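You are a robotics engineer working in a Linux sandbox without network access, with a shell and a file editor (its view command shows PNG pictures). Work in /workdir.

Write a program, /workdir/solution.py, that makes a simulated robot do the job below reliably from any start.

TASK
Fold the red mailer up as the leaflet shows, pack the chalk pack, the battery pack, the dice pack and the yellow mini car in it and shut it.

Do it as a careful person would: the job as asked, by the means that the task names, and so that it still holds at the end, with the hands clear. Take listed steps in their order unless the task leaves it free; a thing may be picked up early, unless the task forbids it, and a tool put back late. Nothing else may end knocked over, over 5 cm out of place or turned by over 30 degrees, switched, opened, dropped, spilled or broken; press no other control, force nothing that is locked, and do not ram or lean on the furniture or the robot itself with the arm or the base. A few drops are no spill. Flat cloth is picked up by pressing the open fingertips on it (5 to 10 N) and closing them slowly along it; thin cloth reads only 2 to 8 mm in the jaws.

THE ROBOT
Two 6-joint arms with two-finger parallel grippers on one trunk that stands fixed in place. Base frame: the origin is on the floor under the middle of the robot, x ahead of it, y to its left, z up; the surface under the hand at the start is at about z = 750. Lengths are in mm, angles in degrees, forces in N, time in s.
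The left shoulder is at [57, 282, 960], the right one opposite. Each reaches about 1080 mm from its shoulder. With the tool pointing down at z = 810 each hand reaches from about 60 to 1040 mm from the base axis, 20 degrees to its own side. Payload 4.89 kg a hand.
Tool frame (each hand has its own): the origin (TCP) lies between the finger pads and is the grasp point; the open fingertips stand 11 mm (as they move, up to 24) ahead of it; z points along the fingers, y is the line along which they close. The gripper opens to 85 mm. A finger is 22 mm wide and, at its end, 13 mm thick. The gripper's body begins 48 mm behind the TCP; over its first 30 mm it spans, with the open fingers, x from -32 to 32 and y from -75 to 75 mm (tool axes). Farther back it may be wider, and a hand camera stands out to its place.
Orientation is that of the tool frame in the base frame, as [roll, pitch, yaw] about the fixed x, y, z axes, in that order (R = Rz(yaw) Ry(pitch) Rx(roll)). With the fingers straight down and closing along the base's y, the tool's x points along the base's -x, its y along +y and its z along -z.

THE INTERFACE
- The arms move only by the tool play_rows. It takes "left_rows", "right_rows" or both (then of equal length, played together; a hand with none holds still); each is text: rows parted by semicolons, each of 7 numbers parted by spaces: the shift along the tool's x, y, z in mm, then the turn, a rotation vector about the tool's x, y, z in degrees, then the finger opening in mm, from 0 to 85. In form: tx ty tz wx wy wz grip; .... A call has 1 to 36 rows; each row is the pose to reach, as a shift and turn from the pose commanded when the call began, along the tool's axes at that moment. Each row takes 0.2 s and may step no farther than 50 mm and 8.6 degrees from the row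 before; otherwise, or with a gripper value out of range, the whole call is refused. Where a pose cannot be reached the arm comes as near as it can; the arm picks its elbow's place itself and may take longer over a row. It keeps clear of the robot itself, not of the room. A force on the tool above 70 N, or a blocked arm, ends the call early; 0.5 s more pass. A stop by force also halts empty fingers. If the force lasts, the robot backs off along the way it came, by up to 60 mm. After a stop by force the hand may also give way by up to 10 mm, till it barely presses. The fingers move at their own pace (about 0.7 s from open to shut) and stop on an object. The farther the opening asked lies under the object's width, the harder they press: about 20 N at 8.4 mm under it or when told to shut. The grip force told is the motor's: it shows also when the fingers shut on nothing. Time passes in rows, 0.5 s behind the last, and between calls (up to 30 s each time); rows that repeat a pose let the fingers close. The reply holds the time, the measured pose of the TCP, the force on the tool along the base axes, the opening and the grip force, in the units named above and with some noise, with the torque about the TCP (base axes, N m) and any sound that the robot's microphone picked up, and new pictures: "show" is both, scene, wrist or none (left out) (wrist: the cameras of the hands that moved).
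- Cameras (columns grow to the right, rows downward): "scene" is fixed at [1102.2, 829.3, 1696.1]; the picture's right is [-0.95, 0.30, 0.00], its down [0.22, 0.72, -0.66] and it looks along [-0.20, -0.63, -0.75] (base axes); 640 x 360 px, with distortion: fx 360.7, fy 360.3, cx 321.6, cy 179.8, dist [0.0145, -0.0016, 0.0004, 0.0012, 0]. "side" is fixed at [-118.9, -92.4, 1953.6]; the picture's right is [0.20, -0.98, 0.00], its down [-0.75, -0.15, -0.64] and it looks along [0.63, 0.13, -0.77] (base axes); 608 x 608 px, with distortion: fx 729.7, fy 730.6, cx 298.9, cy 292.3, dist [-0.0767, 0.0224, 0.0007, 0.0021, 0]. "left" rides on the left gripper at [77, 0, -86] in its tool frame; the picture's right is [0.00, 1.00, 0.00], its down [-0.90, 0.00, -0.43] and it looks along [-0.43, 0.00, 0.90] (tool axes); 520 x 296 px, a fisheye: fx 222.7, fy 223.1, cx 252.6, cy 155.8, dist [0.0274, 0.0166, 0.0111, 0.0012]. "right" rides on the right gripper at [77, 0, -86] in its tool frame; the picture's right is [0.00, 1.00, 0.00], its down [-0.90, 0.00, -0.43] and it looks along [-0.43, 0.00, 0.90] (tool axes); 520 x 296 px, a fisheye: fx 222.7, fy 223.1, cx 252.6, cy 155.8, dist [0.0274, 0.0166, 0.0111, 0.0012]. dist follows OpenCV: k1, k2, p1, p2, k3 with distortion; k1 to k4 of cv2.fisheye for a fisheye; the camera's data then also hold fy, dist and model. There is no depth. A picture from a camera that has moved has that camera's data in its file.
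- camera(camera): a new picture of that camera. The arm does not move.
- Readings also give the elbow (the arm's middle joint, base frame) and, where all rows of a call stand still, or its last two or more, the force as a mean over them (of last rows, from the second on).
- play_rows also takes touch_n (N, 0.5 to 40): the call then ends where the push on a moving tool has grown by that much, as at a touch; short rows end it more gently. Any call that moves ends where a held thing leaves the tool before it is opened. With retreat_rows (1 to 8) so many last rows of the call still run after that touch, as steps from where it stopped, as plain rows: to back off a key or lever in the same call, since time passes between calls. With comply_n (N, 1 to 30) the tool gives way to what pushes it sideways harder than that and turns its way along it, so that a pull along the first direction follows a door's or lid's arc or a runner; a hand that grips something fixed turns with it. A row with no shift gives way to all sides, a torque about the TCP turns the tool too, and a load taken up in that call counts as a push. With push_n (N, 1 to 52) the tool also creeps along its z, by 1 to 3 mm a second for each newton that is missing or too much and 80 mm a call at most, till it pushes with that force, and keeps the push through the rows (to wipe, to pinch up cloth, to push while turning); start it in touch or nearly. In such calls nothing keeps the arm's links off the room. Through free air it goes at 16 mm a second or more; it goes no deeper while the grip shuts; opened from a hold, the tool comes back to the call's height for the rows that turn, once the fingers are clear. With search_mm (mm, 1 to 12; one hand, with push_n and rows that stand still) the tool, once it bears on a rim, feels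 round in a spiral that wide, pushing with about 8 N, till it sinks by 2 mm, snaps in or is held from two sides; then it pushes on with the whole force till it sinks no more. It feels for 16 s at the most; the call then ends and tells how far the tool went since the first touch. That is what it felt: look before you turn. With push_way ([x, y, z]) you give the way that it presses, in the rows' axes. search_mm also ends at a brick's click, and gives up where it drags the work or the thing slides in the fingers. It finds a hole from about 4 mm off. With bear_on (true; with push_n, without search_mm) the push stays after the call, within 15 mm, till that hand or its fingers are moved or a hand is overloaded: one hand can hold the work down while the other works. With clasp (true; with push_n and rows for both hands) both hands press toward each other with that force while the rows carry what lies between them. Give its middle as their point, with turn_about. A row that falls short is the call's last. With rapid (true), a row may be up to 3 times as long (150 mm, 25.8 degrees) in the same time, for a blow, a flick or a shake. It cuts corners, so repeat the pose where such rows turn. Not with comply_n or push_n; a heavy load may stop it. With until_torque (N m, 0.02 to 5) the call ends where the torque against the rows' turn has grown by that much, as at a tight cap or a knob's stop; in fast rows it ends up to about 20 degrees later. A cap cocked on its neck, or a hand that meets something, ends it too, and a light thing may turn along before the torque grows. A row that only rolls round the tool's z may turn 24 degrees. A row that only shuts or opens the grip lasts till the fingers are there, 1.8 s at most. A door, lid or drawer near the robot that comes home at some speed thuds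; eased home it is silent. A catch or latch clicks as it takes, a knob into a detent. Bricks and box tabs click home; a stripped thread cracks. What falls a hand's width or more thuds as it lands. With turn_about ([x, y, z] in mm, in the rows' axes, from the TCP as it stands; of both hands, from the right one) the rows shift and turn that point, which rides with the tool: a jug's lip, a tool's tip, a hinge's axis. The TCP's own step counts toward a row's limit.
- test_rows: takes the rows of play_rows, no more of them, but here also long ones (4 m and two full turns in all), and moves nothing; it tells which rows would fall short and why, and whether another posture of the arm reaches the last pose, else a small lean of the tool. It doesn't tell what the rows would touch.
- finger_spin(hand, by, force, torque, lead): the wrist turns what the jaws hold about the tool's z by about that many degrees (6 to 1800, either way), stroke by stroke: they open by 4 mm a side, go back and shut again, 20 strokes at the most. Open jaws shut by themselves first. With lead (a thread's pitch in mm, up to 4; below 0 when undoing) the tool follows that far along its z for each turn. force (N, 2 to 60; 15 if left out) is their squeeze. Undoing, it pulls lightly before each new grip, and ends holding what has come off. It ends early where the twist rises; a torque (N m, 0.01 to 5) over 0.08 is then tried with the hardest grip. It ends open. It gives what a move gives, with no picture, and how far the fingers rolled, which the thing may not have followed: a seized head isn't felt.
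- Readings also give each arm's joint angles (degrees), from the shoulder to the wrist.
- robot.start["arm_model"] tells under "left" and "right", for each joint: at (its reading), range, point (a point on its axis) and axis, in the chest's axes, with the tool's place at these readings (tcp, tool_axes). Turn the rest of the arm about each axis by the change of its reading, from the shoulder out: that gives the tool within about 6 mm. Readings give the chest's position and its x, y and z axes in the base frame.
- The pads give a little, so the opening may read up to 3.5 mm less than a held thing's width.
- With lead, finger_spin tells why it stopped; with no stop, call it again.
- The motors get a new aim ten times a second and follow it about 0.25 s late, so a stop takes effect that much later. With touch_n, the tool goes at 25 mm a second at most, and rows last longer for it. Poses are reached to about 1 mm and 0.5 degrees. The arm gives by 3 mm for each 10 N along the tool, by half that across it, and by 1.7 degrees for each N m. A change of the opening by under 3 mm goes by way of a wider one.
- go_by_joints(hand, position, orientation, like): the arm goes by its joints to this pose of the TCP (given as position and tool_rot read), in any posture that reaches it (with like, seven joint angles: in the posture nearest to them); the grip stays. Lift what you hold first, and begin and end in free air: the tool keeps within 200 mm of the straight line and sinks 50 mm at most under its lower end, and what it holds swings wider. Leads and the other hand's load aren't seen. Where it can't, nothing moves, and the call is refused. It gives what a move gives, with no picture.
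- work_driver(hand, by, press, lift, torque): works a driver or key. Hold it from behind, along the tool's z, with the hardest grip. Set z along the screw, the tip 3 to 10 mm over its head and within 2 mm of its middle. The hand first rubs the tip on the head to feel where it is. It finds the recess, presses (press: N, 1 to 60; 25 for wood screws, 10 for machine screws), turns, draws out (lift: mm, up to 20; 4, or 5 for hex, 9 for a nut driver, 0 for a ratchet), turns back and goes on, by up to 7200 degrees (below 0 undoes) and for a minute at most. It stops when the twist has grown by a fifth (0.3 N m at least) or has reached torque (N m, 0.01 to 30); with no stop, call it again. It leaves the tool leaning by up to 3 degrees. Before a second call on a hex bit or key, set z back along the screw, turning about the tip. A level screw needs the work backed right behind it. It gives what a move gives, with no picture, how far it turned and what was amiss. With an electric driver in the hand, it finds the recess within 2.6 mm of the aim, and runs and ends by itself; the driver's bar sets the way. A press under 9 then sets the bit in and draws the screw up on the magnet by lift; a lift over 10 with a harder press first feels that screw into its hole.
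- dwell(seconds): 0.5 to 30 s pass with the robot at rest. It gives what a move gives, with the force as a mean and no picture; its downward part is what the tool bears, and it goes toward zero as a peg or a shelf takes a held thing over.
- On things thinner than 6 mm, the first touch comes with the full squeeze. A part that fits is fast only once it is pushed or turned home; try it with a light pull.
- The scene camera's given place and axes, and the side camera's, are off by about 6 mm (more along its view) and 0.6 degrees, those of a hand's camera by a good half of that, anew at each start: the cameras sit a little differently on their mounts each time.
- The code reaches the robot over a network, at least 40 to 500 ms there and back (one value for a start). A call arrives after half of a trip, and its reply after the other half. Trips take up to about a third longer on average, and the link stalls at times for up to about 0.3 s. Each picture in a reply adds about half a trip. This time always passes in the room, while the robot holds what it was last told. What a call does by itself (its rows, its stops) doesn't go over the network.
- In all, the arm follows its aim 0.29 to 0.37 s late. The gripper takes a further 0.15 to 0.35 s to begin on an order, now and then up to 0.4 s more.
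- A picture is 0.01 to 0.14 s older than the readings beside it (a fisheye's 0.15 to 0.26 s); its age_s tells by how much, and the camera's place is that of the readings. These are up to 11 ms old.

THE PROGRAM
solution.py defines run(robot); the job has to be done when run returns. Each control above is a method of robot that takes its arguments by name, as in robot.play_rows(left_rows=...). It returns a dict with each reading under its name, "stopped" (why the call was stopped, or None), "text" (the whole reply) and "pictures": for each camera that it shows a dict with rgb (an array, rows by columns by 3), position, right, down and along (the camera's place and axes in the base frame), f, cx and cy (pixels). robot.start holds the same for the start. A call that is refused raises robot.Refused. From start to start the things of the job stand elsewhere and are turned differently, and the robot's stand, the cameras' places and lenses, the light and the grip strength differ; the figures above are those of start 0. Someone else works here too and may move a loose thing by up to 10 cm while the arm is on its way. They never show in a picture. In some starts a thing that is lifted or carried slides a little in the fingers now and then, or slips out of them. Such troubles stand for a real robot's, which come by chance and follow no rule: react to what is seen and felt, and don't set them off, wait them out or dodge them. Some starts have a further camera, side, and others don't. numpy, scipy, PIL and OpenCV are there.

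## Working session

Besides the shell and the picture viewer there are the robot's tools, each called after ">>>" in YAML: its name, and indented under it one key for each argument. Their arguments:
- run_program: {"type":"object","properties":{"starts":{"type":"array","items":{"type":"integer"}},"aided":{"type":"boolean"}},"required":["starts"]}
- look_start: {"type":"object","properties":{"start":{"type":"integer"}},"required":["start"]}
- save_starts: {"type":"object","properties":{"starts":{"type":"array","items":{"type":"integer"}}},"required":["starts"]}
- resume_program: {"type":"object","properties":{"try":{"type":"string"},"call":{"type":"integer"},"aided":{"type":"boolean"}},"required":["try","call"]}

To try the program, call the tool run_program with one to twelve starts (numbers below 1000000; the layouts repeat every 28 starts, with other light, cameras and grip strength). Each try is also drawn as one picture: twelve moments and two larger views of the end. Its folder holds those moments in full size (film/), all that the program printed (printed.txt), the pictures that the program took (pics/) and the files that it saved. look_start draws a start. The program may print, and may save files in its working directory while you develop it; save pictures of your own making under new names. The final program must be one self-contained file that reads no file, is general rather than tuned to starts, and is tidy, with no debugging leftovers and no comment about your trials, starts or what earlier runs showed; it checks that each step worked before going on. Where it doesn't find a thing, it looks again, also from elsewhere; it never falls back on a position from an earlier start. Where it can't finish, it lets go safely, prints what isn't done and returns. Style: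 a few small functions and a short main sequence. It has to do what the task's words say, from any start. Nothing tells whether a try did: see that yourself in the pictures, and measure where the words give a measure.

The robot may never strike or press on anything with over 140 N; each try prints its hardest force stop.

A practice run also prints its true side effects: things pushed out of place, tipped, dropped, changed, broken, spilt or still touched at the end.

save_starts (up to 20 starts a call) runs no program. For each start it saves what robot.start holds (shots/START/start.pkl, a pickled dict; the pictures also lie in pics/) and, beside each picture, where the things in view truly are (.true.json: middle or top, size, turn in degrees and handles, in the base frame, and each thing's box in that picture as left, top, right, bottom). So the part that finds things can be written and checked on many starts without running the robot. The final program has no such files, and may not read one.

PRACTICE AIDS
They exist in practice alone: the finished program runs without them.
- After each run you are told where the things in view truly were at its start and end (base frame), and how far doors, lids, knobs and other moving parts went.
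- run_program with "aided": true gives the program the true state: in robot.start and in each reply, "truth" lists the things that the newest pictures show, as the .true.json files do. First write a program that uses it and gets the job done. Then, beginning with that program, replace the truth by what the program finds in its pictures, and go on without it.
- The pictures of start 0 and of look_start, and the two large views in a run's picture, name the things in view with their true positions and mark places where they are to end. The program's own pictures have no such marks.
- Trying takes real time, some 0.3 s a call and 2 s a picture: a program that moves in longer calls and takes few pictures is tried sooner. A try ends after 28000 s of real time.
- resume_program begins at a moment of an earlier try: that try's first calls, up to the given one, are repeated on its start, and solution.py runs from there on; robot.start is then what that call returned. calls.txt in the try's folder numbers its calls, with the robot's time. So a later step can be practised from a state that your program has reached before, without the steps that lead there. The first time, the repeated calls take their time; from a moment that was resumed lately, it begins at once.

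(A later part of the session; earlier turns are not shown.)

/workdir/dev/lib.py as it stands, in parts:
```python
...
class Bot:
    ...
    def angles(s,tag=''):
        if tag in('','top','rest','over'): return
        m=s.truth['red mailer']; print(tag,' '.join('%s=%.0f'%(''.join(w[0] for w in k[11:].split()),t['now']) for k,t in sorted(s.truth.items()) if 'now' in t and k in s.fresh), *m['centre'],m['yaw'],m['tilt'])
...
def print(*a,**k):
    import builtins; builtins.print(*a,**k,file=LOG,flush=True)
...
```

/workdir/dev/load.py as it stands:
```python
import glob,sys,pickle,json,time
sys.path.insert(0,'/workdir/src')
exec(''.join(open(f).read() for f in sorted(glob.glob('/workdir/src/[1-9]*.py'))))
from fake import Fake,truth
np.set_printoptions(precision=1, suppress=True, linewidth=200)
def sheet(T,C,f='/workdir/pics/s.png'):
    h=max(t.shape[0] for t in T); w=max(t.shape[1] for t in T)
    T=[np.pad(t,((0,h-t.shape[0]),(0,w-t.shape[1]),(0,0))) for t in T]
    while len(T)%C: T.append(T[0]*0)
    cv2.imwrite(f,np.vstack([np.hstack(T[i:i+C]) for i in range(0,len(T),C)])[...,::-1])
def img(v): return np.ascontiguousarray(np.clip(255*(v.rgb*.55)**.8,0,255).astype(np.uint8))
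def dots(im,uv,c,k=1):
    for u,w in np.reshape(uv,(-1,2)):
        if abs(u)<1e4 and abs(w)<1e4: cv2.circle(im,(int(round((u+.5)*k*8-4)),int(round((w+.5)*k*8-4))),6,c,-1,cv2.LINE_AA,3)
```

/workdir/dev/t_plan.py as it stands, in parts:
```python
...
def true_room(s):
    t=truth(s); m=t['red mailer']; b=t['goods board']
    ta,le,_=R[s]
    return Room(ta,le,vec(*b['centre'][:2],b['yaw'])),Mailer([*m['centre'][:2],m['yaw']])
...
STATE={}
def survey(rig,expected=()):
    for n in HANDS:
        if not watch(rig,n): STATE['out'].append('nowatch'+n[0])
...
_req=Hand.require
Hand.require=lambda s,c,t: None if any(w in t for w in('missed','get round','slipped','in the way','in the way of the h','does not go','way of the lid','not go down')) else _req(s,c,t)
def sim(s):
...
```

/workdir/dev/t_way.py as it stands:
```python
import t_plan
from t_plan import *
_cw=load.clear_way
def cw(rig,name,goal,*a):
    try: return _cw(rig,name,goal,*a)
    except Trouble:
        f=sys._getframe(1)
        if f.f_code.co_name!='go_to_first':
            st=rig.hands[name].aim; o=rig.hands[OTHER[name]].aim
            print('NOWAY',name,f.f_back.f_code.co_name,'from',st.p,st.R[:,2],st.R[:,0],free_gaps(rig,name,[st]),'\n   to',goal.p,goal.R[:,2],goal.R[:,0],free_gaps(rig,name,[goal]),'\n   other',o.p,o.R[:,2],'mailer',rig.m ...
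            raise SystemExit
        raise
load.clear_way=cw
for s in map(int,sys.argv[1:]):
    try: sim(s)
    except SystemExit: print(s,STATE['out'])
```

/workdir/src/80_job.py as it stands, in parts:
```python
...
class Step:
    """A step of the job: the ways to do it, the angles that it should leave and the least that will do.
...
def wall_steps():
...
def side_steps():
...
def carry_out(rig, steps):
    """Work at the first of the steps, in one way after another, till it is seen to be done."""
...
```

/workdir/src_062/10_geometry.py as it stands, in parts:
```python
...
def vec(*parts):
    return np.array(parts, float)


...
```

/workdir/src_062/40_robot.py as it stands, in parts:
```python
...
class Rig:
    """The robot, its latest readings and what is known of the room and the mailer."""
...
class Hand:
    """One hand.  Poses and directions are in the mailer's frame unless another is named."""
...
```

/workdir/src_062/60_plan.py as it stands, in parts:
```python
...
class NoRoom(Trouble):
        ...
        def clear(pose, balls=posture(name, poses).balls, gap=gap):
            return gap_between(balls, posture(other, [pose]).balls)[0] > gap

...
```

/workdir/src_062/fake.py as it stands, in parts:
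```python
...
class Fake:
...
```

```bash
cd /workdir/dev; sed -i "s/'missed','get round'/'missed','ear has','get round'/" t_plan.py; cat > /tmp/t7.py <<'E'
from t_plan import *
import t_plan
s=22
STATE.clear(); STATE['s']=s; STATE['out']=[]; rig=Rig(Fake(s)); rig.room,rig.mailer=true_room(s); survey(rig)
rig.mailer.place=vec(660,150,-130)
for st in wall_steps(): rig.mailer.angles.update(st.result)
S=side_steps()
for st in S[:2]: rig.mailer.angles.update(st.result); st.felt=True
load.survey=lambda r,e=(): survey(r)
n=[0]; _ra=load.roll_side
def look(h,expected=(),tolerance=0):
    if 'left outer wall' in dict(expected):
        n[0]+=1; print('scoop look',n[0])
        if n[0]<2: return
        rig.heard+='click click'; rig.mailer.angles.update(S[2].result); rig.mailer.angles['left outer wall']=80; return
    h.rig.mailer.angles.update(expected)
Hand.look=look
_a=Step.attempt
def att(self,rig,way): print('attempt',self.title); _a(self,rig,way)
Step.attempt=att
carry_out(rig,S[2:]); print('done',rig.mailer.angles['left outer wall'])
E
(OMP_NUM_THREADS=1 PYTHONPATH=.:$PYTHONPATH timeout 300 python /tmp/t7.py > /tmp/a.txt 2>&1 &  OMP_NUM_THREADS=1 PYTHONPATH=.:$PYTHONPATH timeout 400 python t_way.py 22 > /tmp/b.txt 2>&1; wait); cut -c1-900 /tmp/a.txt; echo; cut -c1-900 /tmp/b.txt; cp -r ../src ../src_063
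```

```text
attempt roll the left side wall
scoop look 1
roll the left side wall: the side strip is still flat
attempt fold the left ears
attempt roll the left side wall
scoop look 2
done 90

22 [ 708.   74. -133.] edge 194 0r40 {r4} ->[ 628.  154. -133.] 1r40 2l29 3r31 4l40 5l37 6r40 7r32 {r6} ->[ 608.   54. -103.] 8l32 9r18 10r40 11r40 12r40 13r40 14r40 15l40 cpu 62 sim 856 mem 162
```

>>> run_program:
  starts: [154,182,210,142,170,123,112,131,133,134,135,139]
  aided: true

```text
start 154: the program ran to its end; ended at 2783 s after 1221 calls; force stops 1, the hardest at 70 N; side effects: none; picture: runs/063_start154/film.png
truly, at the start (base frame, mm): red mailer middle [340.0, 437.0, 751.0], turned -83.0 degrees; chalk pack middle [597.0, 168.0, 767.0], turned 71.0 degrees; red mailer inside top [344.0, 437.0, 753.0], turned -83.0 degrees; battery pack middle [530.0, 187.0, 767.0], turned 78.0 degrees; dice pack middle [463.0, 205.0, 768.0], turned 84.0 degrees; yellow mini car middle [665.0, 149.0, 769.0], turned 69.0 degrees; goods board middle [564.0, 177.0, 754.0], turned 75.0 degrees; red mailer left back ear middle [408.0, 571.0, 751.0], turned to 0.0 degrees (shut 90.0, open 0.0); red mailer left lid wing middle [496.0, 571.0, 751.0], turned to 0.0 degrees (shut 90.0, open 0.0); red mailer left outer wall middle [323.0, 569.0, 751.0], turned to -0.0 degrees (shut 90.0, open 0.0); red mailer back wall middle [425.0, 448.0, 751.0], turned to -0.0 degrees (shut 90.0, open 0.0); red mailer left wall top middle [319.0, 601.0, 751.0], turned to 0.0 degrees (shut 90.0, open 0.0); red mailer lid middle [509.0, 458.0, 751.0], turned to -0.0 degrees (shut 90.0, open 0.0); red mailer left inner wall middle [315.0, 633.0, 751.0], turned to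 0.0 degrees (shut 90.0, open 0.0); red mailer left front ear middle [240.0, 550.0, 751.0], turned to -0.0 degrees (shut 90.0, open 0.0); red mailer tuck flap middle [589.0, 468.0, 751.0], turned to -0.0 degrees (shut 90.0, open 0.0)
truly, at the end (base frame, mm): red mailer middle [454.0, 422.0, 751.0], turned -52.0 degrees; chalk pack middle [420.0, 470.0, 761.0], turned 39.0 degrees; red mailer inside top [457.0, 425.0, 753.0], turned -52.0 degrees; battery pack middle [440.0, 444.0, 761.0], turned 38.0 degrees; dice pack middle [456.0, 425.0, 762.0], turned 38.0 degrees; yellow mini car middle [484.0, 394.0, 763.0], turned 38.0 degrees; red mailer right wall top middle [516.0, 344.0, 810.0], turned to 93.3 degrees (shut 90.0, open 0.0); red mailer left wall top middle [392.0, 501.0, 810.0], turned to 91.8 degrees (shut 90.0, open 0.0); red mailer right front ear middle [491.0, 324.0, 780.0], turned to 89.5 degrees (shut 90.0, open 0.0); red mailer lid middle [454.0, 423.0, 808.0], turned to 91.2 degrees (shut 90.0, open 0.0); red mailer right lid wing middle [509.0, 353.0, 787.0], turned to 98.1 degrees (shut 90.0, open 0.0); red mailer right outer wall middle [518.0, 341.0, 781.0], turned to 89.5 degrees (shut 90.0, open 0.0); red mailer right inner wall middle [514.0, 347.0, 781.0], turned to 86.0 degrees (shut 90.0, open 0.0); red mailer front wall middle [409.0, 387.0, 781.0], turned to 89.0 degrees (shut 90.0, open 0.0); red mailer tuck flap middle [412.0, 389.0, 780.0], turned to 88.4 degrees (shut 90.0, open 0.0); red mailer left lid wing middle [399.0, 493.0, 787.0], turned to 97.5 degrees (shut 90.0, open 0.0)
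truly, parts that move: red mailer left back ear turns from 90 (shut) to 0 (open) degrees: 0 at the start, -74.2 to 151.4 on the way, 89.4 at the end; red mailer left lid wing turns from 90 (shut) to 0 (open) degrees: 0 at the start, -0.3 to 162.9 on the way, 97.5 at the end; red mailer left outer wall turns from 90 (shut) to 0 (open) degrees: -0 at the start, -0.1 to 90.5 on the way, 89.5 at the end; red mailer back wall turns from 90 (shut) to 0 (open) degrees: -0 at the start, -0.1 to 159.6 on the way, 91.2 at the end; red mailer left wall top turns from 90 (shut) to 0 (open) degrees: 0 at the start, -0.2 to 98.4 on the way, 91.8 at the end; red mailer lid turns from 90 (shut) to 0 (open) degrees: -0 at the start, -37.1 to 91.2 on the way, 91.2 at the end; red mailer left inner wall turns from 90 (shut) to 0 (open) degrees: 0 at the start, -0.1 to 109.1 on the way, 87.5 at the end; red mailer left front ear turns from 90 (shut) to 0 (open) degrees: -0 at the start, -72.5 to 155.4 on the way, 89.5 at the end
raise the front wall: the mailer has moved
raise the front wall: the mailer has moved
raise the front wall: the left arm was stopped: stopped in row 5 (right hand): the force on the tool passed its limit at 70 N (the readings are from after the stop); the commanded pose is now the measured one
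fold the front wall: the left arm was stopped: stopped in row 1 (left hand): the arm was blocked (hand on something outside); the commanded pose is now the measured one
fold the front wall: the left hand fell short
fold the front wall: the left hand fell short
fold the left lid wing: the right hand fell short
The mailer is folded, packed and shut.

start 182: the program ran to its end; ended at 2023 s after 1125 calls; force stops 1, the hardest at 70 N; side effects: none; picture: runs/063_start182/film.png
truly, at the start (base frame, mm): red mailer middle [340.0, 437.0, 751.0], turned -83.0 degrees; chalk pack middle [597.0, 168.0, 767.0], turned 71.0 degrees; red mailer inside top [344.0, 437.0, 753.0], turned -83.0 degrees; battery pack middle [530.0, 187.0, 767.0], turned 78.0 degrees; dice pack middle [463.0, 205.0, 768.0], turned 84.0 degrees; yellow mini car middle [665.0, 149.0, 769.0], turned 69.0 degrees; red mailer left lid wing middle [496.0, 571.0, 751.0], turned to 0.0 degrees (shut 90.0, open 0.0); goods board middle [564.0, 177.0, 754.0], turned 75.0 degrees; red mailer tuck flap middle [589.0, 468.0, 751.0], turned to -0.0 degrees (shut 90.0, open 0.0); red mailer lid middle [509.0, 458.0, 751.0], turned to -0.0 degrees (shut 90.0, open 0.0); red mailer left back ear middle [408.0, 571.0, 751.0], turned to 0.0 degrees (shut 90.0, open 0.0); red mailer back wall middle [425.0, 448.0, 751.0], turned to -0.0 degrees (shut 90.0, open 0.0); red mailer right inner wall middle [364.0, 240.0, 751.0], turned to 0.0 degrees (shut 90.0, open 0.0); red mailer right wall top middle [360.0, 272.0, 751.0], turned to 0.0 degrees (shut 90.0, open 0.0); red mailer left outer wall middle [323.0, 569.0, 751.0], turned to -0.0 degrees (shut 90.0, open 0.0); red mailer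 left wall top middle [319.0, 601.0, 751.0], turned to 0.0 degrees (shut 90.0, open 0.0)
truly, at the end (base frame, mm): red mailer middle [458.0, 407.0, 751.0], turned -42.0 degrees; chalk pack middle [417.0, 449.0, 761.0], turned 48.0 degrees; red mailer inside top [460.0, 410.0, 753.0], turned -42.0 degrees; battery pack middle [441.0, 427.0, 761.0], turned 48.0 degrees; dice pack middle [460.0, 411.0, 762.0], turned 48.0 degrees; red mailer right wall top middle [532.0, 340.0, 810.0], turned to 92.2 degrees (shut 90.0, open 0.0); red mailer left wall top middle [383.0, 474.0, 810.0], turned to 92.2 degrees (shut 90.0, open 0.0); red mailer lid middle [458.0, 407.0, 808.0], turned to 91.1 degrees (shut 90.0, open 0.0); red mailer right front ear middle [510.0, 316.0, 780.0], turned to 89.5 degrees (shut 90.0, open 0.0); red mailer front wall middle [419.0, 365.0, 781.0], turned to 89.1 degrees (shut 90.0, open 0.0); red mailer tuck flap middle [421.0, 367.0, 780.0], turned to 88.4 degrees (shut 90.0, open 0.0); red mailer right lid wing middle [526.0, 346.0, 786.0], turned to 91.2 degrees (shut 90.0, open 0.0); red mailer right inner wall middle [529.0, 342.0, 781.0], turned to 87.1 degrees (shut 90.0, open 0.0); red mailer right outer wall middle [534.0, 337.0, 781.0], turned to 89.5 degrees (shut 90.0, open 0.0); red mailer left lid wing middle [392.0, 467.0, 787.0], turned to 96.6 degrees (shut 90.0, open 0.0); red mailer left inner wall middle [386.0, 472.0, 781.0], turned to 87.1 degrees (shut 90.0, open 0.0)
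truly, parts that move: red mailer left lid wing turns from 90 (shut) to 0 (open) degrees: 0 at the start, -0.2 to 161.4 on the way, 96.6 at the end; red mailer tuck flap turns from 90 (shut) to 0 (open) degrees: -0 at the start, -0.7 to 115.1 on the way, 88.4 at the end; red mailer lid turns from 90 (shut) to 0 (open) degrees: -0 at the start, -37 to 91.2 on the way, 91.1 at the end; red mailer left back ear turns from 90 (shut) to 0 (open) degrees: 0 at the start, -73.8 to 148.9 on the way, 89.5 at the end; red mailer back wall turns from 90 (shut) to 0 (open) degrees: -0 at the start, -0 to 159.5 on the way, 91.3 at the end; red mailer right inner wall turns from 90 (shut) to 0 (open) degrees: 0 at the start, -0.1 to 108.4 on the way, 87.1 at the end; red mailer right wall top turns from 90 (shut) to 0 (open) degrees: 0 at the start, -0.1 to 98.7 on the way, 92.2 at the end; red mailer left outer wall turns from 90 (shut) to 0 (open) degrees: -0 at the start, -0.1 to 90.4 on the way, 89.5 at the end
raise the front wall: the mailer has moved
raise the front wall: the left arm was stopped: stopped in row 3 (right hand): the force on the tool passed its limit at 70 N (the readings are from after the stop); the commanded pose is now the measured one
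fold the left lid wing: the right hand fell short
The mailer is folded, packed and shut.

start 210: the program ran to its end; ended at 2070 s after 1246 calls; force stops 0; side effects: none; picture: runs/063_start210/film.png
truly, at the start (base frame, mm): red mailer middle [340.0, 437.0, 751.0], turned -83.0 degrees; chalk pack middle [597.0, 168.0, 767.0], turned 71.0 degrees; red mailer inside top [344.0, 437.0, 753.0], turned -83.0 degrees; battery pack middle [530.0, 187.0, 767.0], turned 78.0 degrees; dice pack middle [463.0, 205.0, 768.0], turned 84.0 degrees; yellow mini car middle [665.0, 149.0, 769.0], turned 69.0 degrees; goods board middle [564.0, 177.0, 754.0], turned 75.0 degrees; red mailer left lid wing middle [496.0, 571.0, 751.0], turned to 0.0 degrees (shut 90.0, open 0.0); red mailer left back ear middle [408.0, 571.0, 751.0], turned to 0.0 degrees (shut 90.0, open 0.0); red mailer lid middle [509.0, 458.0, 751.0], turned to -0.0 degrees (shut 90.0, open 0.0); red mailer back wall middle [425.0, 448.0, 751.0], turned to -0.0 degrees (shut 90.0, open 0.0); red mailer tuck flap middle [589.0, 468.0, 751.0], turned to -0.0 degrees (shut 90.0, open 0.0); red mailer left outer wall middle [323.0, 569.0, 751.0], turned to -0.0 degrees (shut 90.0, open 0.0); red mailer left wall top middle [319.0, 601.0, 751.0], turned to 0.0 degrees (shut 90.0, open 0.0); red mailer left inner wall middle [315.0, 633.0, 751.0], turned to 0.0 degrees (shut 90.0, open 0.0); red mailer right lid wing middle [524.0, 345.0, 751.0], turned to 0.0 degrees (shut 90.0, open 0.0)
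truly, at the end (base frame, mm): red mailer middle [304.0, 226.0, 751.0], turned 104.0 degrees; chalk pack middle [317.0, 164.0, 761.0], turned -166.0 degrees; red mailer inside top [300.0, 225.0, 753.0], turned 104.0 degrees; battery pack middle [311.0, 196.0, 761.0], turned -166.0 degrees; dice pack middle [303.0, 220.0, 762.0], turned -166.0 degrees; yellow mini car middle [289.0, 261.0, 763.0], turned -166.0 degrees; red mailer left wall top middle [328.0, 128.0, 811.0], turned to 84.5 degrees (shut 90.0, open 0.0); red mailer left back ear middle [298.0, 121.0, 779.0], turned to 89.5 degrees (shut 90.0, open 0.0); red mailer left lid wing middle [325.0, 139.0, 787.0], turned to 96.4 degrees (shut 90.0, open 0.0); red mailer left outer wall middle [328.0, 125.0, 781.0], turned to 89.6 degrees (shut 90.0, open 0.0); red mailer left inner wall middle [327.0, 132.0, 782.0], turned to 94.8 degrees (shut 90.0, open 0.0); red mailer right wall top middle [279.0, 323.0, 811.0], turned to 87.5 degrees (shut 90.0, open 0.0); red mailer right back ear middle [249.0, 315.0, 779.0], turned to 89.5 degrees (shut 90.0, open 0.0); red mailer back wall middle [249.0, 212.0, 781.0], turned to 91.3 degrees (shut 90.0, open 0.0); red mailer left front ear middle [359.0, 136.0, 780.0], turned to 89.5 degrees (shut 90.0, open 0.0); red mailer lid middle [303.0, 225.0, 808.0], turned to 91.1 degrees (shut 90.0, open 0.0)
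truly, parts that move: red mailer left lid wing turns from 90 (shut) to 0 (open) degrees: 0 at the start, 0 to 161.1 on the way, 96.4 at the end; red mailer left back ear turns from 90 (shut) to 0 (open) degrees: 0 at the start, -73.8 to 149.4 on the way, 89.5 at the end; red mailer lid turns from 90 (shut) to 0 (open) degrees: -0 at the start, -36 to 91.1 on the way, 91.1 at the end; red mailer back wall turns from 90 (shut) to 0 (open) degrees: -0 at the start, -0 to 159.5 on the way, 91.3 at the end; red mailer tuck flap turns from 90 (shut) to 0 (open) degrees: -0 at the start, -0.9 to 114.4 on the way, 88.5 at the end; red mailer left outer wall turns from 90 (shut) to 0 (open) degrees: -0 at the start, -1.4 to 90.4 on the way, 89.6 at the end; red mailer left wall top turns from 90 (shut) to 0 (open) degrees: 0 at the start, -0.1 to 98.5 on the way, 84.5 at the end; red mailer left inner wall turns from 90 (shut) to 0 (open) degrees: 0 at the start, 0 to 109 on the way, 94.8 at the end
raise the front wall: the mailer has moved
raise the front wall: the mailer has moved
raise the front wall: no clear way for the right hand
raise the front wall: no clear way for the right hand
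raise the front wall: no clear way for the right hand
fold the left lid wing: the right hand fell short
The mailer is folded, packed and shut.

start 142: the program ran to its end; ended at 1911 s after 976 calls; force stops 1, the hardest at 70 N; side effects: none; picture: runs/063_start142/film.png
truly, at the start (base frame, mm): red mailer middle [325.0, 569.0, 751.0], turned -87.0 degrees; chalk pack middle [409.0, 147.0, 767.0], turned -56.0 degrees; red mailer inside top [329.0, 569.0, 753.0], turned -87.0 degrees; battery pack middle [465.0, 189.0, 767.0], turned -50.0 degrees; dice pack middle [521.0, 232.0, 768.0], turned -43.0 degrees; yellow mini car middle [354.0, 104.0, 769.0], turned -59.0 degrees; red mailer right back ear middle [417.0, 449.0, 751.0], turned to 0.0 degrees (shut 90.0, open 0.0); red mailer right outer wall middle [333.0, 436.0, 751.0], turned to -0.0 degrees (shut 90.0, open 0.0); red mailer right wall top middle [335.0, 403.0, 751.0], turned to 0.0 degrees (shut 90.0, open 0.0); red mailer back wall middle [411.0, 574.0, 751.0], turned to -0.0 degrees (shut 90.0, open 0.0); red mailer right lid wing middle [503.0, 465.0, 751.0], turned to 0.0 degrees (shut 90.0, open 0.0); red mailer right inner wall middle [337.0, 371.0, 751.0], turned to 0.0 degrees (shut 90.0, open 0.0); red mailer lid middle [495.0, 579.0, 751.0], turned to -0.0 degrees (shut 90.0, open 0.0); red mailer right front ear middle [248.0, 439.0, 751.0], turned to -0.0 degrees (shut 90.0, open 0.0); red mailer front wall middle [239.0, 564.0, 751.0], turned to 0.0 degrees (shut 90.0, open 0.0); red mailer tuck flap middle [576.0, 584.0, 751.0], turned to -0.0 degrees (shut 90.0, open 0.0)
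truly, at the end (base frame, mm): red mailer middle [512.0, 415.0, 751.0], turned -62.0 degrees; chalk pack middle [488.0, 468.0, 761.0], turned 28.0 degrees; red mailer inside top [515.0, 417.0, 753.0], turned -62.0 degrees; battery pack middle [504.0, 440.0, 761.0], turned 28.0 degrees; dice pack middle [516.0, 418.0, 762.0], turned 28.0 degrees; yellow mini car middle [537.0, 383.0, 763.0], turned 28.0 degrees; red mailer right wall top middle [559.0, 326.0, 810.0], turned to 91.6 degrees (shut 90.0, open 0.0); red mailer right front ear middle [531.0, 311.0, 780.0], turned to 89.5 degrees (shut 90.0, open 0.0); red mailer left wall top middle [464.0, 503.0, 810.0], turned to 90.9 degrees (shut 90.0, open 0.0); red mailer right lid wing middle [554.0, 337.0, 787.0], turned to 98.8 degrees (shut 90.0, open 0.0); red mailer lid middle [512.0, 415.0, 808.0], turned to 91.2 degrees (shut 90.0, open 0.0); red mailer right outer wall middle [561.0, 324.0, 781.0], turned to 89.5 degrees (shut 90.0, open 0.0); red mailer right inner wall middle [558.0, 330.0, 781.0], turned to 87.7 degrees (shut 90.0, open 0.0); red mailer front wall middle [462.0, 388.0, 781.0], turned to 89.0 degrees (shut 90.0, open 0.0); red mailer tuck flap middle [464.0, 389.0, 780.0], turned to 88.4 degrees (shut 90.0, open 0.0); red mailer right back ear middle [587.0, 341.0, 779.0], turned to 89.5 degrees (shut 90.0, open 0.0)
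truly, parts that move: red mailer right back ear turns from 90 (shut) to 0 (open) degrees: 0 at the start, -41.1 to 148.7 on the way, 89.5 at the end; red mailer right outer wall turns from 90 (shut) to 0 (open) degrees: -0 at the start, -0.1 to 90.4 on the way, 89.5 at the end; red mailer right wall top turns from 90 (shut) to 0 (open) degrees: 0 at the start, -0.1 to 98.2 on the way, 91.6 at the end; red mailer back wall turns from 90 (shut) to 0 (open) degrees: -0 at the start, -0 to 159 on the way, 91.2 at the end; red mailer right lid wing turns from 90 (shut) to 0 (open) degrees: 0 at the start, 0 to 165 on the way, 98.8 at the end; red mailer right inner wall turns from 90 (shut) to 0 (open) degrees: 0 at the start, -0.1 to 108.8 on the way, 87.7 at the end; red mailer lid turns from 90 (shut) to 0 (open) degrees: -0 at the start, -37.1 to 91.2 on the way, 91.2 at the end; red mailer right front ear turns from 90 (shut) to 0 (open) degrees: -0 at the start, -59.5 to 151.8 on the way, 89.5 at the end
raise the front wall: the left arm was stopped: stopped in row 3 (right hand): the force on the tool passed its limit at 70 N (the readings are from after the stop); the commanded pose is now the measured one
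fold the left lid wing: the right hand fell short
pack the battery pack: the left hand fell short
The mailer is folded, packed and shut.

start 170: the program ran to its end; ended at 2303 s after 1038 calls; force stops 0; side effects: none; picture: runs/063_start170/film.png
truly, at the start (base frame, mm): red mailer middle [325.0, 569.0, 751.0], turned -87.0 degrees; chalk pack middle [409.0, 147.0, 767.0], turned -56.0 degrees; red mailer inside top [329.0, 569.0, 753.0], turned -87.0 degrees; battery pack middle [465.0, 189.0, 767.0], turned -50.0 degrees; dice pack middle [521.0, 232.0, 768.0], turned -43.0 degrees; yellow mini car middle [354.0, 104.0, 769.0], turned -59.0 degrees; red mailer back wall middle [411.0, 574.0, 751.0], turned to -0.0 degrees (shut 90.0, open 0.0); red mailer right back ear middle [417.0, 449.0, 751.0], turned to 0.0 degrees (shut 90.0, open 0.0); red mailer right outer wall middle [333.0, 436.0, 751.0], turned to -0.0 degrees (shut 90.0, open 0.0); red mailer right wall top middle [335.0, 403.0, 751.0], turned to 0.0 degrees (shut 90.0, open 0.0); red mailer right lid wing middle [503.0, 465.0, 751.0], turned to 0.0 degrees (shut 90.0, open 0.0); red mailer lid middle [495.0, 579.0, 751.0], turned to -0.0 degrees (shut 90.0, open 0.0); red mailer right inner wall middle [337.0, 371.0, 751.0], turned to 0.0 degrees (shut 90.0, open 0.0); red mailer right front ear middle [248.0, 439.0, 751.0], turned to -0.0 degrees (shut 90.0, open 0.0); red mailer front wall middle [239.0, 564.0, 751.0], turned to 0.0 degrees (shut 90.0, open 0.0); red mailer left back ear middle [402.0, 698.0, 751.0], turned to 0.0 degrees (shut 90.0, open 0.0)
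truly, at the end (base frame, mm): red mailer middle [534.0, 540.0, 751.0], turned -71.0 degrees; chalk pack middle [521.0, 594.0, 761.0], turned 20.0 degrees; red mailer inside top [538.0, 541.0, 753.0], turned -71.0 degrees; battery pack middle [527.0, 562.0, 761.0], turned 20.0 degrees; dice pack middle [535.0, 538.0, 762.0], turned 20.0 degrees; yellow mini car middle [553.0, 497.0, 763.0], turned 20.0 degrees; red mailer right wall top middle [567.0, 445.0, 811.0], turned to 88.2 degrees (shut 90.0, open 0.0); red mailer right front ear middle [537.0, 435.0, 780.0], turned to 89.5 degrees (shut 90.0, open 0.0); red mailer right lid wing middle [565.0, 455.0, 787.0], turned to 95.0 degrees (shut 90.0, open 0.0); red mailer left wall top middle [501.0, 634.0, 811.0], turned to 85.6 degrees (shut 90.0, open 0.0); red mailer right outer wall middle [568.0, 442.0, 781.0], turned to 89.5 degrees (shut 90.0, open 0.0); red mailer lid middle [535.0, 540.0, 808.0], turned to 91.6 degrees (shut 90.0, open 0.0); red mailer right inner wall middle [566.0, 449.0, 782.0], turned to 91.1 degrees (shut 90.0, open 0.0); red mailer front wall middle [480.0, 521.0, 781.0], turned to 89.5 degrees (shut 90.0, open 0.0); red mailer tuck flap middle [483.0, 522.0, 780.0], turned to 87.9 degrees (shut 90.0, open 0.0); red mailer right back ear middle [596.0, 456.0, 779.0], turned to 89.5 degrees (shut 90.0, open 0.0)
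truly, parts that move: red mailer back wall turns from 90 (shut) to 0 (open) degrees: -0 at the start, -0 to 159.9 on the way, 90.8 at the end; red mailer right back ear turns from 90 (shut) to 0 (open) degrees: 0 at the start, -42.8 to 142.5 on the way, 89.5 at the end; red mailer right outer wall turns from 90 (shut) to 0 (open) degrees: -0 at the start, -1.6 to 90.4 on the way, 89.5 at the end; red mailer right wall top turns from 90 (shut) to 0 (open) degrees: 0 at the start, 0 to 91.3 on the way, 88.2 at the end; red mailer right lid wing turns from 90 (shut) to 0 (open) degrees: 0 at the start, -2.1 to 159 on the way, 95 at the end; red mailer lid turns from 90 (shut) to 0 (open) degrees: -0 at the start, -35.3 to 91.7 on the way, 91.6 at the end; red mailer right inner wall turns from 90 (shut) to 0 (open) degrees: 0 at the start, 0 to 109.9 on the way, 91.1 at the end; red mailer right front ear turns from 90 (shut) to 0 (open) degrees: -0 at the start, -28.1 to 153.4 on the way, 89.5 at the end
fold the right ears: an ear has caught
fold the left lid wing: the right hand fell short
pack the chalk pack: the chalk pack has slipped out
The mailer is folded, packed and shut.

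start 123: the program ran to its end; ended at 2335 s after 1134 calls; force stops 0; side effects: none; picture: runs/063_start123/film.png
truly, at the start (base frame, mm): red mailer middle [354.0, 506.0, 751.0], turned -97.0 degrees; chalk pack middle [452.0, 175.0, 767.0], turned 82.0 degrees; red mailer inside top [358.0, 506.0, 753.0], turned -97.0 degrees; battery pack middle [382.0, 181.0, 767.0], turned 89.0 degrees; dice pack middle [312.0, 186.0, 768.0], turned 95.0 degrees; yellow mini car middle [522.0, 170.0, 769.0], turned 80.0 degrees; red mailer back wall middle [439.0, 496.0, 751.0], turned to -0.0 degrees (shut 90.0, open 0.0); red mailer front wall middle [268.0, 517.0, 751.0], turned to 0.0 degrees (shut 90.0, open 0.0); red mailer right outer wall middle [337.0, 374.0, 751.0], turned to -0.0 degrees (shut 90.0, open 0.0); red mailer right back ear middle [422.0, 372.0, 751.0], turned to 0.0 degrees (shut 90.0, open 0.0); red mailer right front ear middle [254.0, 393.0, 751.0], turned to -0.0 degrees (shut 90.0, open 0.0); red mailer right wall top middle [333.0, 342.0, 751.0], turned to 0.0 degrees (shut 90.0, open 0.0); red mailer left outer wall middle [370.0, 638.0, 751.0], turned to -0.0 degrees (shut 90.0, open 0.0); red mailer left back ear middle [453.0, 620.0, 751.0], turned to 0.0 degrees (shut 90.0, open 0.0); red mailer lid middle [523.0, 485.0, 751.0], turned to -0.0 degrees (shut 90.0, open 0.0); red mailer left front ear middle [285.0, 641.0, 751.0], turned to -0.0 degrees (shut 90.0, open 0.0)
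truly, at the end (base frame, mm): red mailer middle [394.0, 377.0, 751.0], turned -32.0 degrees; chalk pack middle [343.0, 413.0, 761.0], turned 58.0 degrees; red mailer inside top [396.0, 381.0, 753.0], turned -32.0 degrees; battery pack middle [368.0, 393.0, 761.0], turned 58.0 degrees; dice pack middle [392.0, 383.0, 762.0], turned 58.0 degrees; yellow mini car middle [431.0, 363.0, 763.0], turned 58.0 degrees; red mailer right wall top middle [479.0, 325.0, 810.0], turned to 94.8 degrees (shut 90.0, open 0.0); red mailer lid middle [394.0, 378.0, 808.0], turned to 91.2 degrees (shut 90.0, open 0.0); red mailer left wall top middle [308.0, 430.0, 810.0], turned to 92.4 degrees (shut 90.0, open 0.0); red mailer front wall middle [364.0, 329.0, 781.0], turned to 89.0 degrees (shut 90.0, open 0.0); red mailer tuck flap middle [365.0, 332.0, 780.0], turned to 88.4 degrees (shut 90.0, open 0.0); red mailer right front ear middle [462.0, 297.0, 780.0], turned to 89.5 degrees (shut 90.0, open 0.0); red mailer right lid wing middle [470.0, 330.0, 787.0], turned to 95.7 degrees (shut 90.0, open 0.0); goods board middle [417.0, 178.0, 754.0], turned 86.0 degrees; red mailer right inner wall middle [476.0, 326.0, 781.0], turned to 85.2 degrees (shut 90.0, open 0.0); red mailer right outer wall middle [482.0, 323.0, 781.0], turned to 89.6 degrees (shut 90.0, open 0.0)
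truly, parts that move: red mailer back wall turns from 90 (shut) to 0 (open) degrees: -0 at the start, -0 to 160.4 on the way, 91.3 at the end; red mailer front wall turns from 90 (shut) to 0 (open) degrees: 0 at the start, 0 to 155 on the way, 89 at the end; red mailer right outer wall turns from 90 (shut) to 0 (open) degrees: -0 at the start, -0 to 90.4 on the way, 89.6 at the end; red mailer right back ear turns from 90 (shut) to 0 (open) degrees: 0 at the start, -43.9 to 148 on the way, 89.5 at the end; red mailer right front ear turns from 90 (shut) to 0 (open) degrees: -0 at the start, -59.4 to 147.9 on the way, 89.5 at the end; red mailer right wall top turns from 90 (shut) to 0 (open) degrees: 0 at the start, -0.1 to 98.7 on the way, 94.8 at the end; red mailer left outer wall turns from 90 (shut) to 0 (open) degrees: -0 at the start, -0.1 to 90.4 on the way, 89.5 at the end; red mailer left back ear turns from 90 (shut) to 0 (open) degrees: 0 at the start, -76.7 to 150.7 on the way, 89.5 at the end
fold the left lid wing: the right hand fell short
pack the chalk pack: the chalk pack has slipped out
pack the chalk pack: the chalk pack has slipped out
pack the chalk pack: the fingers do not get round the front wall
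pack the battery pack: the battery pack has slipped out
The mailer is folded, packed and shut.

start 112: the program ran to its end; ended at 1817 s after 842 calls; force stops 0; side effects: none; picture: runs/063_start112/film.png
truly, at the start (base frame, mm): red mailer middle [789.0, 228.0, 751.0], turned -135.0 degrees; chalk pack middle [490.0, -146.0, 767.0], turned -36.0 degrees; red mailer inside top [792.0, 226.0, 753.0], turned -135.0 degrees; battery pack middle [528.0, -88.0, 767.0], turned -30.0 degrees; dice pack middle [566.0, -29.0, 768.0], turned -23.0 degrees; yellow mini car middle [452.0, -205.0, 769.0], turned -39.0 degrees; goods board middle [509.0, -117.0, 754.0], turned -33.0 degrees; red mailer front wall middle [728.0, 289.0, 751.0], turned to -0.0 degrees (shut 90.0, open 0.0); red mailer right front ear middle [641.0, 200.0, 751.0], turned to -0.0 degrees (shut 90.0, open 0.0); red mailer right outer wall middle [695.0, 134.0, 751.0], turned to -0.0 degrees (shut 90.0, open 0.0); red mailer right wall top middle [671.0, 111.0, 751.0], turned to 0.0 degrees (shut 90.0, open 0.0); red mailer right inner wall middle [649.0, 88.0, 751.0], turned to 0.0 degrees (shut 90.0, open 0.0); red mailer left front ear middle [817.0, 376.0, 751.0], turned to -0.0 degrees (shut 90.0, open 0.0); red mailer right back ear middle [760.0, 80.0, 751.0], turned to 0.0 degrees (shut 90.0, open 0.0); red mailer back wall middle [850.0, 167.0, 751.0], turned to -0.0 degrees (shut 90.0, open 0.0); red mailer left outer wall middle [883.0, 322.0, 751.0], turned to -0.0 degrees (shut 90.0, open 0.0)
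truly, at the end (base frame, mm): red mailer middle [743.0, 166.0, 751.0], turned 33.0 degrees; chalk pack middle [692.0, 137.0, 761.0], turned 123.0 degrees; red mailer inside top [741.0, 169.0, 753.0], turned 33.0 degrees; battery pack middle [719.0, 154.0, 761.0], turned 123.0 degrees; dice pack middle [741.0, 168.0, 762.0], turned 123.0 degrees; yellow mini car middle [774.0, 195.0, 763.0], turned 123.0 degrees; red mailer left wall top middle [659.0, 110.0, 810.0], turned to 92.0 degrees (shut 90.0, open 0.0); red mailer left lid wing middle [669.0, 117.0, 787.0], turned to 100.7 degrees (shut 90.0, open 0.0); red mailer left outer wall middle [656.0, 109.0, 781.0], turned to 89.5 degrees (shut 90.0, open 0.0); red mailer left front ear middle [677.0, 84.0, 780.0], turned to 89.5 degrees (shut 90.0, open 0.0); red mailer left inner wall middle [662.0, 113.0, 781.0], turned to 87.3 degrees (shut 90.0, open 0.0); red mailer left back ear middle [642.0, 136.0, 779.0], turned to 89.5 degrees (shut 90.0, open 0.0); red mailer lid middle [743.0, 166.0, 808.0], turned to 91.1 degrees (shut 90.0, open 0.0); red mailer back wall middle [712.0, 212.0, 781.0], turned to 91.3 degrees (shut 90.0, open 0.0); red mailer front wall middle [774.0, 118.0, 781.0], turned to 89.1 degrees (shut 90.0, open 0.0); red mailer tuck flap middle [772.0, 121.0, 780.0], turned to 88.5 degrees (shut 90.0, open 0.0)
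truly, parts that move: red mailer front wall turns from 90 (shut) to 0 (open) degrees: -0 at the start, -0 to 158.1 on the way, 89.1 at the end; red mailer right front ear turns from 90 (shut) to 0 (open) degrees: -0 at the start, -69.2 to 154 on the way, 89.5 at the end; red mailer right outer wall turns from 90 (shut) to 0 (open) degrees: -0 at the start, -0.1 to 90.4 on the way, 89.5 at the end; red mailer right wall top turns from 90 (shut) to 0 (open) degrees: 0 at the start, -0.1 to 98.8 on the way, 88 at the end; red mailer right inner wall turns from 90 (shut) to 0 (open) degrees: 0 at the start, -0.1 to 109 on the way, 91.3 at the end; red mailer left front ear turns from 90 (shut) to 0 (open) degrees: -0 at the start, -69.2 to 151.2 on the way, 89.5 at the end; red mailer right back ear turns from 90 (shut) to 0 (open) degrees: 0 at the start, -68.6 to 146 on the way, 89.4 at the end; red mailer back wall turns from 90 (shut) to 0 (open) degrees: -0 at the start, -0 to 157.9 on the way, 91.3 at the end
The mailer is folded, packed and shut.

start 131: the program ran to its end; ended at 1295 s after 765 calls; force stops 0; side effects: none; picture: runs/063_start131/film.png
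truly, at the start (base frame, mm): red mailer middle [685.0, 70.0, 751.0], turned -166.0 degrees; chalk pack middle [514.0, -242.0, 767.0], turned 52.0 degrees; red mailer inside top [686.0, 66.0, 753.0], turned -166.0 degrees; battery pack middle [456.0, -202.0, 767.0], turned 58.0 degrees; dice pack middle [399.0, -162.0, 768.0], turned 64.0 degrees; yellow mini car middle [571.0, -282.0, 769.0], turned 49.0 degrees; red mailer right front ear middle [544.0, 123.0, 751.0], turned to -0.0 degrees (shut 90.0, open 0.0); red mailer right outer wall middle [556.0, 39.0, 751.0], turned to -0.0 degrees (shut 90.0, open 0.0); red mailer right wall top middle [524.0, 31.0, 751.0], turned to 0.0 degrees (shut 90.0, open 0.0); red mailer right inner wall middle [493.0, 23.0, 751.0], turned to 0.0 degrees (shut 90.0, open 0.0); red mailer front wall middle [665.0, 154.0, 751.0], turned to 0.0 degrees (shut 90.0, open 0.0); red mailer right back ear middle [584.0, -42.0, 751.0], turned to 0.0 degrees (shut 90.0, open 0.0); red mailer back wall middle [706.0, -14.0, 751.0], turned to -0.0 degrees (shut 90.0, open 0.0); goods board middle [485.0, -222.0, 754.0], turned 55.0 degrees; red mailer tuck flap middle [745.0, -174.0, 751.0], turned to -0.0 degrees (shut 90.0, open 0.0); red mailer right lid wing middle [615.0, -123.0, 751.0], turned to 0.0 degrees (shut 90.0, open 0.0)
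truly, at the end (base frame, mm): red mailer middle [653.0, 85.0, 751.0], turned -70.0 degrees; chalk pack middle [632.0, 140.0, 761.0], turned 21.0 degrees; red mailer inside top [657.0, 86.0, 753.0], turned -70.0 degrees; battery pack middle [647.0, 111.0, 761.0], turned 20.0 degrees; dice pack middle [655.0, 87.0, 762.0], turned 20.0 degrees; yellow mini car middle [674.0, 49.0, 763.0], turned 20.0 degrees; red mailer left wall top middle [618.0, 179.0, 810.0], turned to 90.5 degrees (shut 90.0, open 0.0); red mailer right wall top middle [688.0, -9.0, 810.0], turned to 93.8 degrees (shut 90.0, open 0.0); red mailer left front ear middle [588.0, 168.0, 780.0], turned to 89.5 degrees (shut 90.0, open 0.0); red mailer left lid wing middle [622.0, 169.0, 787.0], turned to 95.4 degrees (shut 90.0, open 0.0); red mailer left outer wall middle [617.0, 182.0, 781.0], turned to 89.5 degrees (shut 90.0, open 0.0); red mailer left inner wall middle [619.0, 175.0, 781.0], turned to 88.8 degrees (shut 90.0, open 0.0); red mailer lid middle [653.0, 85.0, 808.0], turned to 91.1 degrees (shut 90.0, open 0.0); red mailer right front ear middle [658.0, -20.0, 780.0], turned to 89.5 degrees (shut 90.0, open 0.0); red mailer right lid wing middle [685.0, 1.0, 787.0], turned to 96.6 degrees (shut 90.0, open 0.0); red mailer front wall middle [600.0, 65.0, 781.0], turned to 89.0 degrees (shut 90.0, open 0.0)
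truly, parts that move: red mailer right front ear turns from 90 (shut) to 0 (open) degrees: -0 at the start, -68 to 155.6 on the way, 89.5 at the end; red mailer right outer wall turns from 90 (shut) to 0 (open) degrees: -0 at the start, -0 to 90.5 on the way, 89.6 at the end; red mailer right wall top turns from 90 (shut) to 0 (open) degrees: 0 at the start, -0.2 to 98.4 on the way, 93.8 at the end; red mailer right inner wall turns from 90 (shut) to 0 (open) degrees: 0 at the start, -0.2 to 108.7 on the way, 85.3 at the end; red mailer front wall turns from 90 (shut) to 0 (open) degrees: 0 at the start, 0 to 157.7 on the way, 89 at the end; red mailer right back ear turns from 90 (shut) to 0 (open) degrees: 0 at the start, -69.5 to 148.4 on the way, 89.5 at the end; red mailer back wall turns from 90 (shut) to 0 (open) degrees: -0 at the start, -0 to 158.2 on the way, 91.3 at the end; red mailer tuck flap turns from 90 (shut) to 0 (open) degrees: -0 at the start, -1 to 111 on the way, 88.4 at the end
The mailer is folded, packed and shut.

start 133: the program ran to its end; ended at 1473 s after 791 calls; force stops 0; side effects: none; picture: runs/063_start133/film.png
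truly, at the start (base frame, mm): red mailer middle [688.0, 191.0, 751.0], turned -161.0 degrees; chalk pack middle [544.0, -105.0, 767.0], turned -151.0 degrees; red mailer inside top [689.0, 188.0, 753.0], turned -161.0 degrees; battery pack middle [582.0, -164.0, 767.0], turned -144.0 degrees; dice pack middle [619.0, -223.0, 768.0], turned -138.0 degrees; yellow mini car middle [506.0, -46.0, 769.0], turned -153.0 degrees; red mailer front wall middle [660.0, 272.0, 751.0], turned to 0.0 degrees (shut 90.0, open 0.0); red mailer left front ear middle [778.0, 312.0, 751.0], turned to -0.0 degrees (shut 90.0, open 0.0); red mailer left outer wall middle [814.0, 235.0, 751.0], turned to -0.0 degrees (shut 90.0, open 0.0); red mailer right front ear middle [542.0, 230.0, 751.0], turned to -0.0 degrees (shut 90.0, open 0.0); red mailer left wall top middle [845.0, 246.0, 751.0], turned to 0.0 degrees (shut 90.0, open 0.0); goods board middle [563.0, -134.0, 754.0], turned -147.0 degrees; red mailer left inner wall middle [875.0, 256.0, 751.0], turned to 0.0 degrees (shut 90.0, open 0.0); red mailer right outer wall middle [562.0, 148.0, 751.0], turned to -0.0 degrees (shut 90.0, open 0.0); red mailer back wall middle [716.0, 110.0, 751.0], turned to -0.0 degrees (shut 90.0, open 0.0); red mailer left back ear middle [834.0, 152.0, 751.0], turned to 0.0 degrees (shut 90.0, open 0.0)
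truly, at the end (base frame, mm): red mailer middle [574.0, 183.0, 751.0], turned -104.0 degrees; chalk pack middle [592.0, 244.0, 761.0], turned 165.0 degrees; red mailer inside top [578.0, 182.0, 753.0], turned -104.0 degrees; battery pack middle [586.0, 212.0, 761.0], turned 166.0 degrees; dice pack middle [577.0, 188.0, 762.0], turned 166.0 degrees; yellow mini car middle [567.0, 143.0, 763.0], turned 166.0 degrees; red mailer right wall top middle [550.0, 85.0, 810.0], turned to 90.6 degrees (shut 90.0, open 0.0); red mailer left wall top middle [598.0, 280.0, 811.0], turned to 89.4 degrees (shut 90.0, open 0.0); red mailer right lid wing middle [552.0, 96.0, 787.0], turned to 96.5 degrees (shut 90.0, open 0.0); red mailer right outer wall middle [549.0, 82.0, 781.0], turned to 89.5 degrees (shut 90.0, open 0.0); red mailer right front ear middle [518.0, 93.0, 780.0], turned to 89.5 degrees (shut 90.0, open 0.0); red mailer right inner wall middle [550.0, 89.0, 781.0], turned to 88.8 degrees (shut 90.0, open 0.0); red mailer lid middle [574.0, 183.0, 808.0], turned to 91.2 degrees (shut 90.0, open 0.0); red mailer right back ear middle [580.0, 78.0, 779.0], turned to 89.5 degrees (shut 90.0, open 0.0); red mailer front wall middle [518.0, 196.0, 781.0], turned to 89.1 degrees (shut 90.0, open 0.0); red mailer tuck flap middle [521.0, 196.0, 780.0], turned to 88.4 degrees (shut 90.0, open 0.0)
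truly, parts that move: red mailer front wall turns from 90 (shut) to 0 (open) degrees: 0 at the start, 0 to 157.7 on the way, 89.1 at the end; red mailer left front ear turns from 90 (shut) to 0 (open) degrees: -0 at the start, -68 to 153.1 on the way, 89.5 at the end; red mailer left outer wall turns from 90 (shut) to 0 (open) degrees: -0 at the start, -0 to 90.4 on the way, 89.5 at the end; red mailer right front ear turns from 90 (shut) to 0 (open) degrees: -0 at the start, -68 to 155 on the way, 89.5 at the end; red mailer left wall top turns from 90 (shut) to 0 (open) degrees: 0 at the start, -0.1 to 98.7 on the way, 89.4 at the end; red mailer left inner wall turns from 90 (shut) to 0 (open) degrees: 0 at the start, -0.1 to 108.4 on the way, 89.9 at the end; red mailer right outer wall turns from 90 (shut) to 0 (open) degrees: -0 at the start, -0 to 90.4 on the way, 89.5 at the end; red mailer back wall turns from 90 (shut) to 0 (open) degrees: -0 at the start, -0 to 159.3 on the way, 91.2 at the end
The mailer is folded, packed and shut.

start 134: the program ran to its end; ended at 1320 s after 800 calls; force stops 0; side effects: none; picture: runs/063_start134/film.png
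truly, at the start (base frame, mm): red mailer middle [708.0, 74.0, 751.0], turned -133.0 degrees; chalk pack middle [609.0, -260.0, 767.0], turned -159.0 degrees; red mailer inside top [711.0, 71.0, 753.0], turned -133.0 degrees; battery pack middle [638.0, -323.0, 767.0], turned -152.0 degrees; dice pack middle [667.0, -387.0, 768.0], turned -146.0 degrees; yellow mini car middle [580.0, -196.0, 769.0], turned -162.0 degrees; red mailer right front ear middle [561.0, 42.0, 751.0], turned to -0.0 degrees (shut 90.0, open 0.0); goods board middle [623.0, -291.0, 754.0], turned -156.0 degrees; red mailer right outer wall middle [617.0, -22.0, 751.0], turned to -0.0 degrees (shut 90.0, open 0.0); red mailer right wall top middle [594.0, -46.0, 751.0], turned to 0.0 degrees (shut 90.0, open 0.0); red mailer front wall middle [646.0, 133.0, 751.0], turned to 0.0 degrees (shut 90.0, open 0.0); red mailer right inner wall middle [572.0, -70.0, 751.0], turned to 0.0 degrees (shut 90.0, open 0.0); red mailer right back ear middle [684.0, -75.0, 751.0], turned to 0.0 degrees (shut 90.0, open 0.0); red mailer back wall middle [771.0, 15.0, 751.0], turned to -0.0 degrees (shut 90.0, open 0.0); red mailer left front ear middle [733.0, 223.0, 751.0], turned to -0.0 degrees (shut 90.0, open 0.0); red mailer right lid wing middle [754.0, -126.0, 751.0], turned to 0.0 degrees (shut 90.0, open 0.0)
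truly, at the end (base frame, mm): red mailer middle [595.0, 33.0, 751.0], turned -103.0 degrees; chalk pack middle [611.0, 89.0, 761.0], turned -13.0 degrees; red mailer inside top [599.0, 32.0, 753.0], turned -103.0 degrees; battery pack middle [607.0, 57.0, 761.0], turned 167.0 degrees; dice pack middle [598.0, 33.0, 762.0], turned 167.0 degrees; yellow mini car middle [589.0, -7.0, 763.0], turned 167.0 degrees; red mailer right wall top middle [573.0, -65.0, 810.0], turned to 91.7 degrees (shut 90.0, open 0.0); red mailer left wall top middle [618.0, 131.0, 810.0], turned to 93.3 degrees (shut 90.0, open 0.0); red mailer right front ear middle [542.0, -57.0, 780.0], turned to 89.5 degrees (shut 90.0, open 0.0); red mailer right lid wing middle [576.0, -54.0, 787.0], turned to 96.3 degrees (shut 90.0, open 0.0); red mailer right outer wall middle [572.0, -68.0, 781.0], turned to 89.5 degrees (shut 90.0, open 0.0); red mailer right inner wall middle [574.0, -61.0, 781.0], turned to 87.6 degrees (shut 90.0, open 0.0); red mailer left front ear middle [587.0, 138.0, 780.0], turned to 89.5 degrees (shut 90.0, open 0.0); red mailer lid middle [596.0, 33.0, 808.0], turned to 91.2 degrees (shut 90.0, open 0.0); red mailer right back ear middle [603.0, -72.0, 779.0], turned to 89.5 degrees (shut 90.0, open 0.0); red mailer left lid wing middle [616.0, 119.0, 787.0], turned to 99.4 degrees (shut 90.0, open 0.0)
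truly, parts that move: red mailer right front ear turns from 90 (shut) to 0 (open) degrees: -0 at the start, -69.9 to 156.2 on the way, 89.5 at the end; red mailer right outer wall turns from 90 (shut) to 0 (open) degrees: -0 at the start, -0 to 90.4 on the way, 89.5 at the end; red mailer right wall top turns from 90 (shut) to 0 (open) degrees: 0 at the start, 0 to 98.3 on the way, 91.7 at the end; red mailer front wall turns from 90 (shut) to 0 (open) degrees: 0 at the start, 0 to 158.3 on the way, 89.1 at the end; red mailer right inner wall turns from 90 (shut) to 0 (open) degrees: 0 at the start, 0 to 109.6 on the way, 87.6 at the end; red mailer right back ear turns from 90 (shut) to 0 (open) degrees: 0 at the start, -68.8 to 141.3 on the way, 89.5 at the end; red mailer back wall turns from 90 (shut) to 0 (open) degrees: -0 at the start, -0 to 157.9 on the way, 91.2 at the end; red mailer left front ear turns from 90 (shut) to 0 (open) degrees: -0 at the start, -69.9 to 154.4 on the way, 89.5 at the end
The mailer is folded, packed and shut.

start 135: the program ran to its end; ended at 1447 s after 780 calls; force stops 0; side effects: none; picture: runs/063_start135/film.png
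truly, at the start (base frame, mm): red mailer middle [760.0, 352.0, 751.0], turned -149.0 degrees; chalk pack middle [403.0, 24.0, 767.0], turned -63.0 degrees; red mailer inside top [762.0, 348.0, 753.0], turned -149.0 degrees; battery pack middle [464.0, 60.0, 767.0], turned -56.0 degrees; dice pack middle [524.0, 95.0, 768.0], turned -50.0 degrees; yellow mini car middle [343.0, -11.0, 769.0], turned -66.0 degrees; red mailer right front ear middle [610.0, 360.0, 751.0], turned to -0.0 degrees (shut 90.0, open 0.0); red mailer front wall middle [716.0, 425.0, 751.0], turned to 0.0 degrees (shut 90.0, open 0.0); goods board middle [433.0, 42.0, 754.0], turned -60.0 degrees; red mailer right outer wall middle [646.0, 283.0, 751.0], turned to -0.0 degrees (shut 90.0, open 0.0); red mailer right wall top middle [618.0, 267.0, 751.0], turned to 0.0 degrees (shut 90.0, open 0.0); red mailer right inner wall middle [590.0, 250.0, 751.0], turned to 0.0 degrees (shut 90.0, open 0.0); red mailer left front ear middle [824.0, 488.0, 751.0], turned to -0.0 degrees (shut 90.0, open 0.0); red mailer right lid wing middle [750.0, 146.0, 751.0], turned to 0.0 degrees (shut 90.0, open 0.0); red mailer right back ear middle [696.0, 215.0, 751.0], turned to 0.0 degrees (shut 90.0, open 0.0); red mailer back wall middle [804.0, 278.0, 751.0], turned to -0.0 degrees (shut 90.0, open 0.0)
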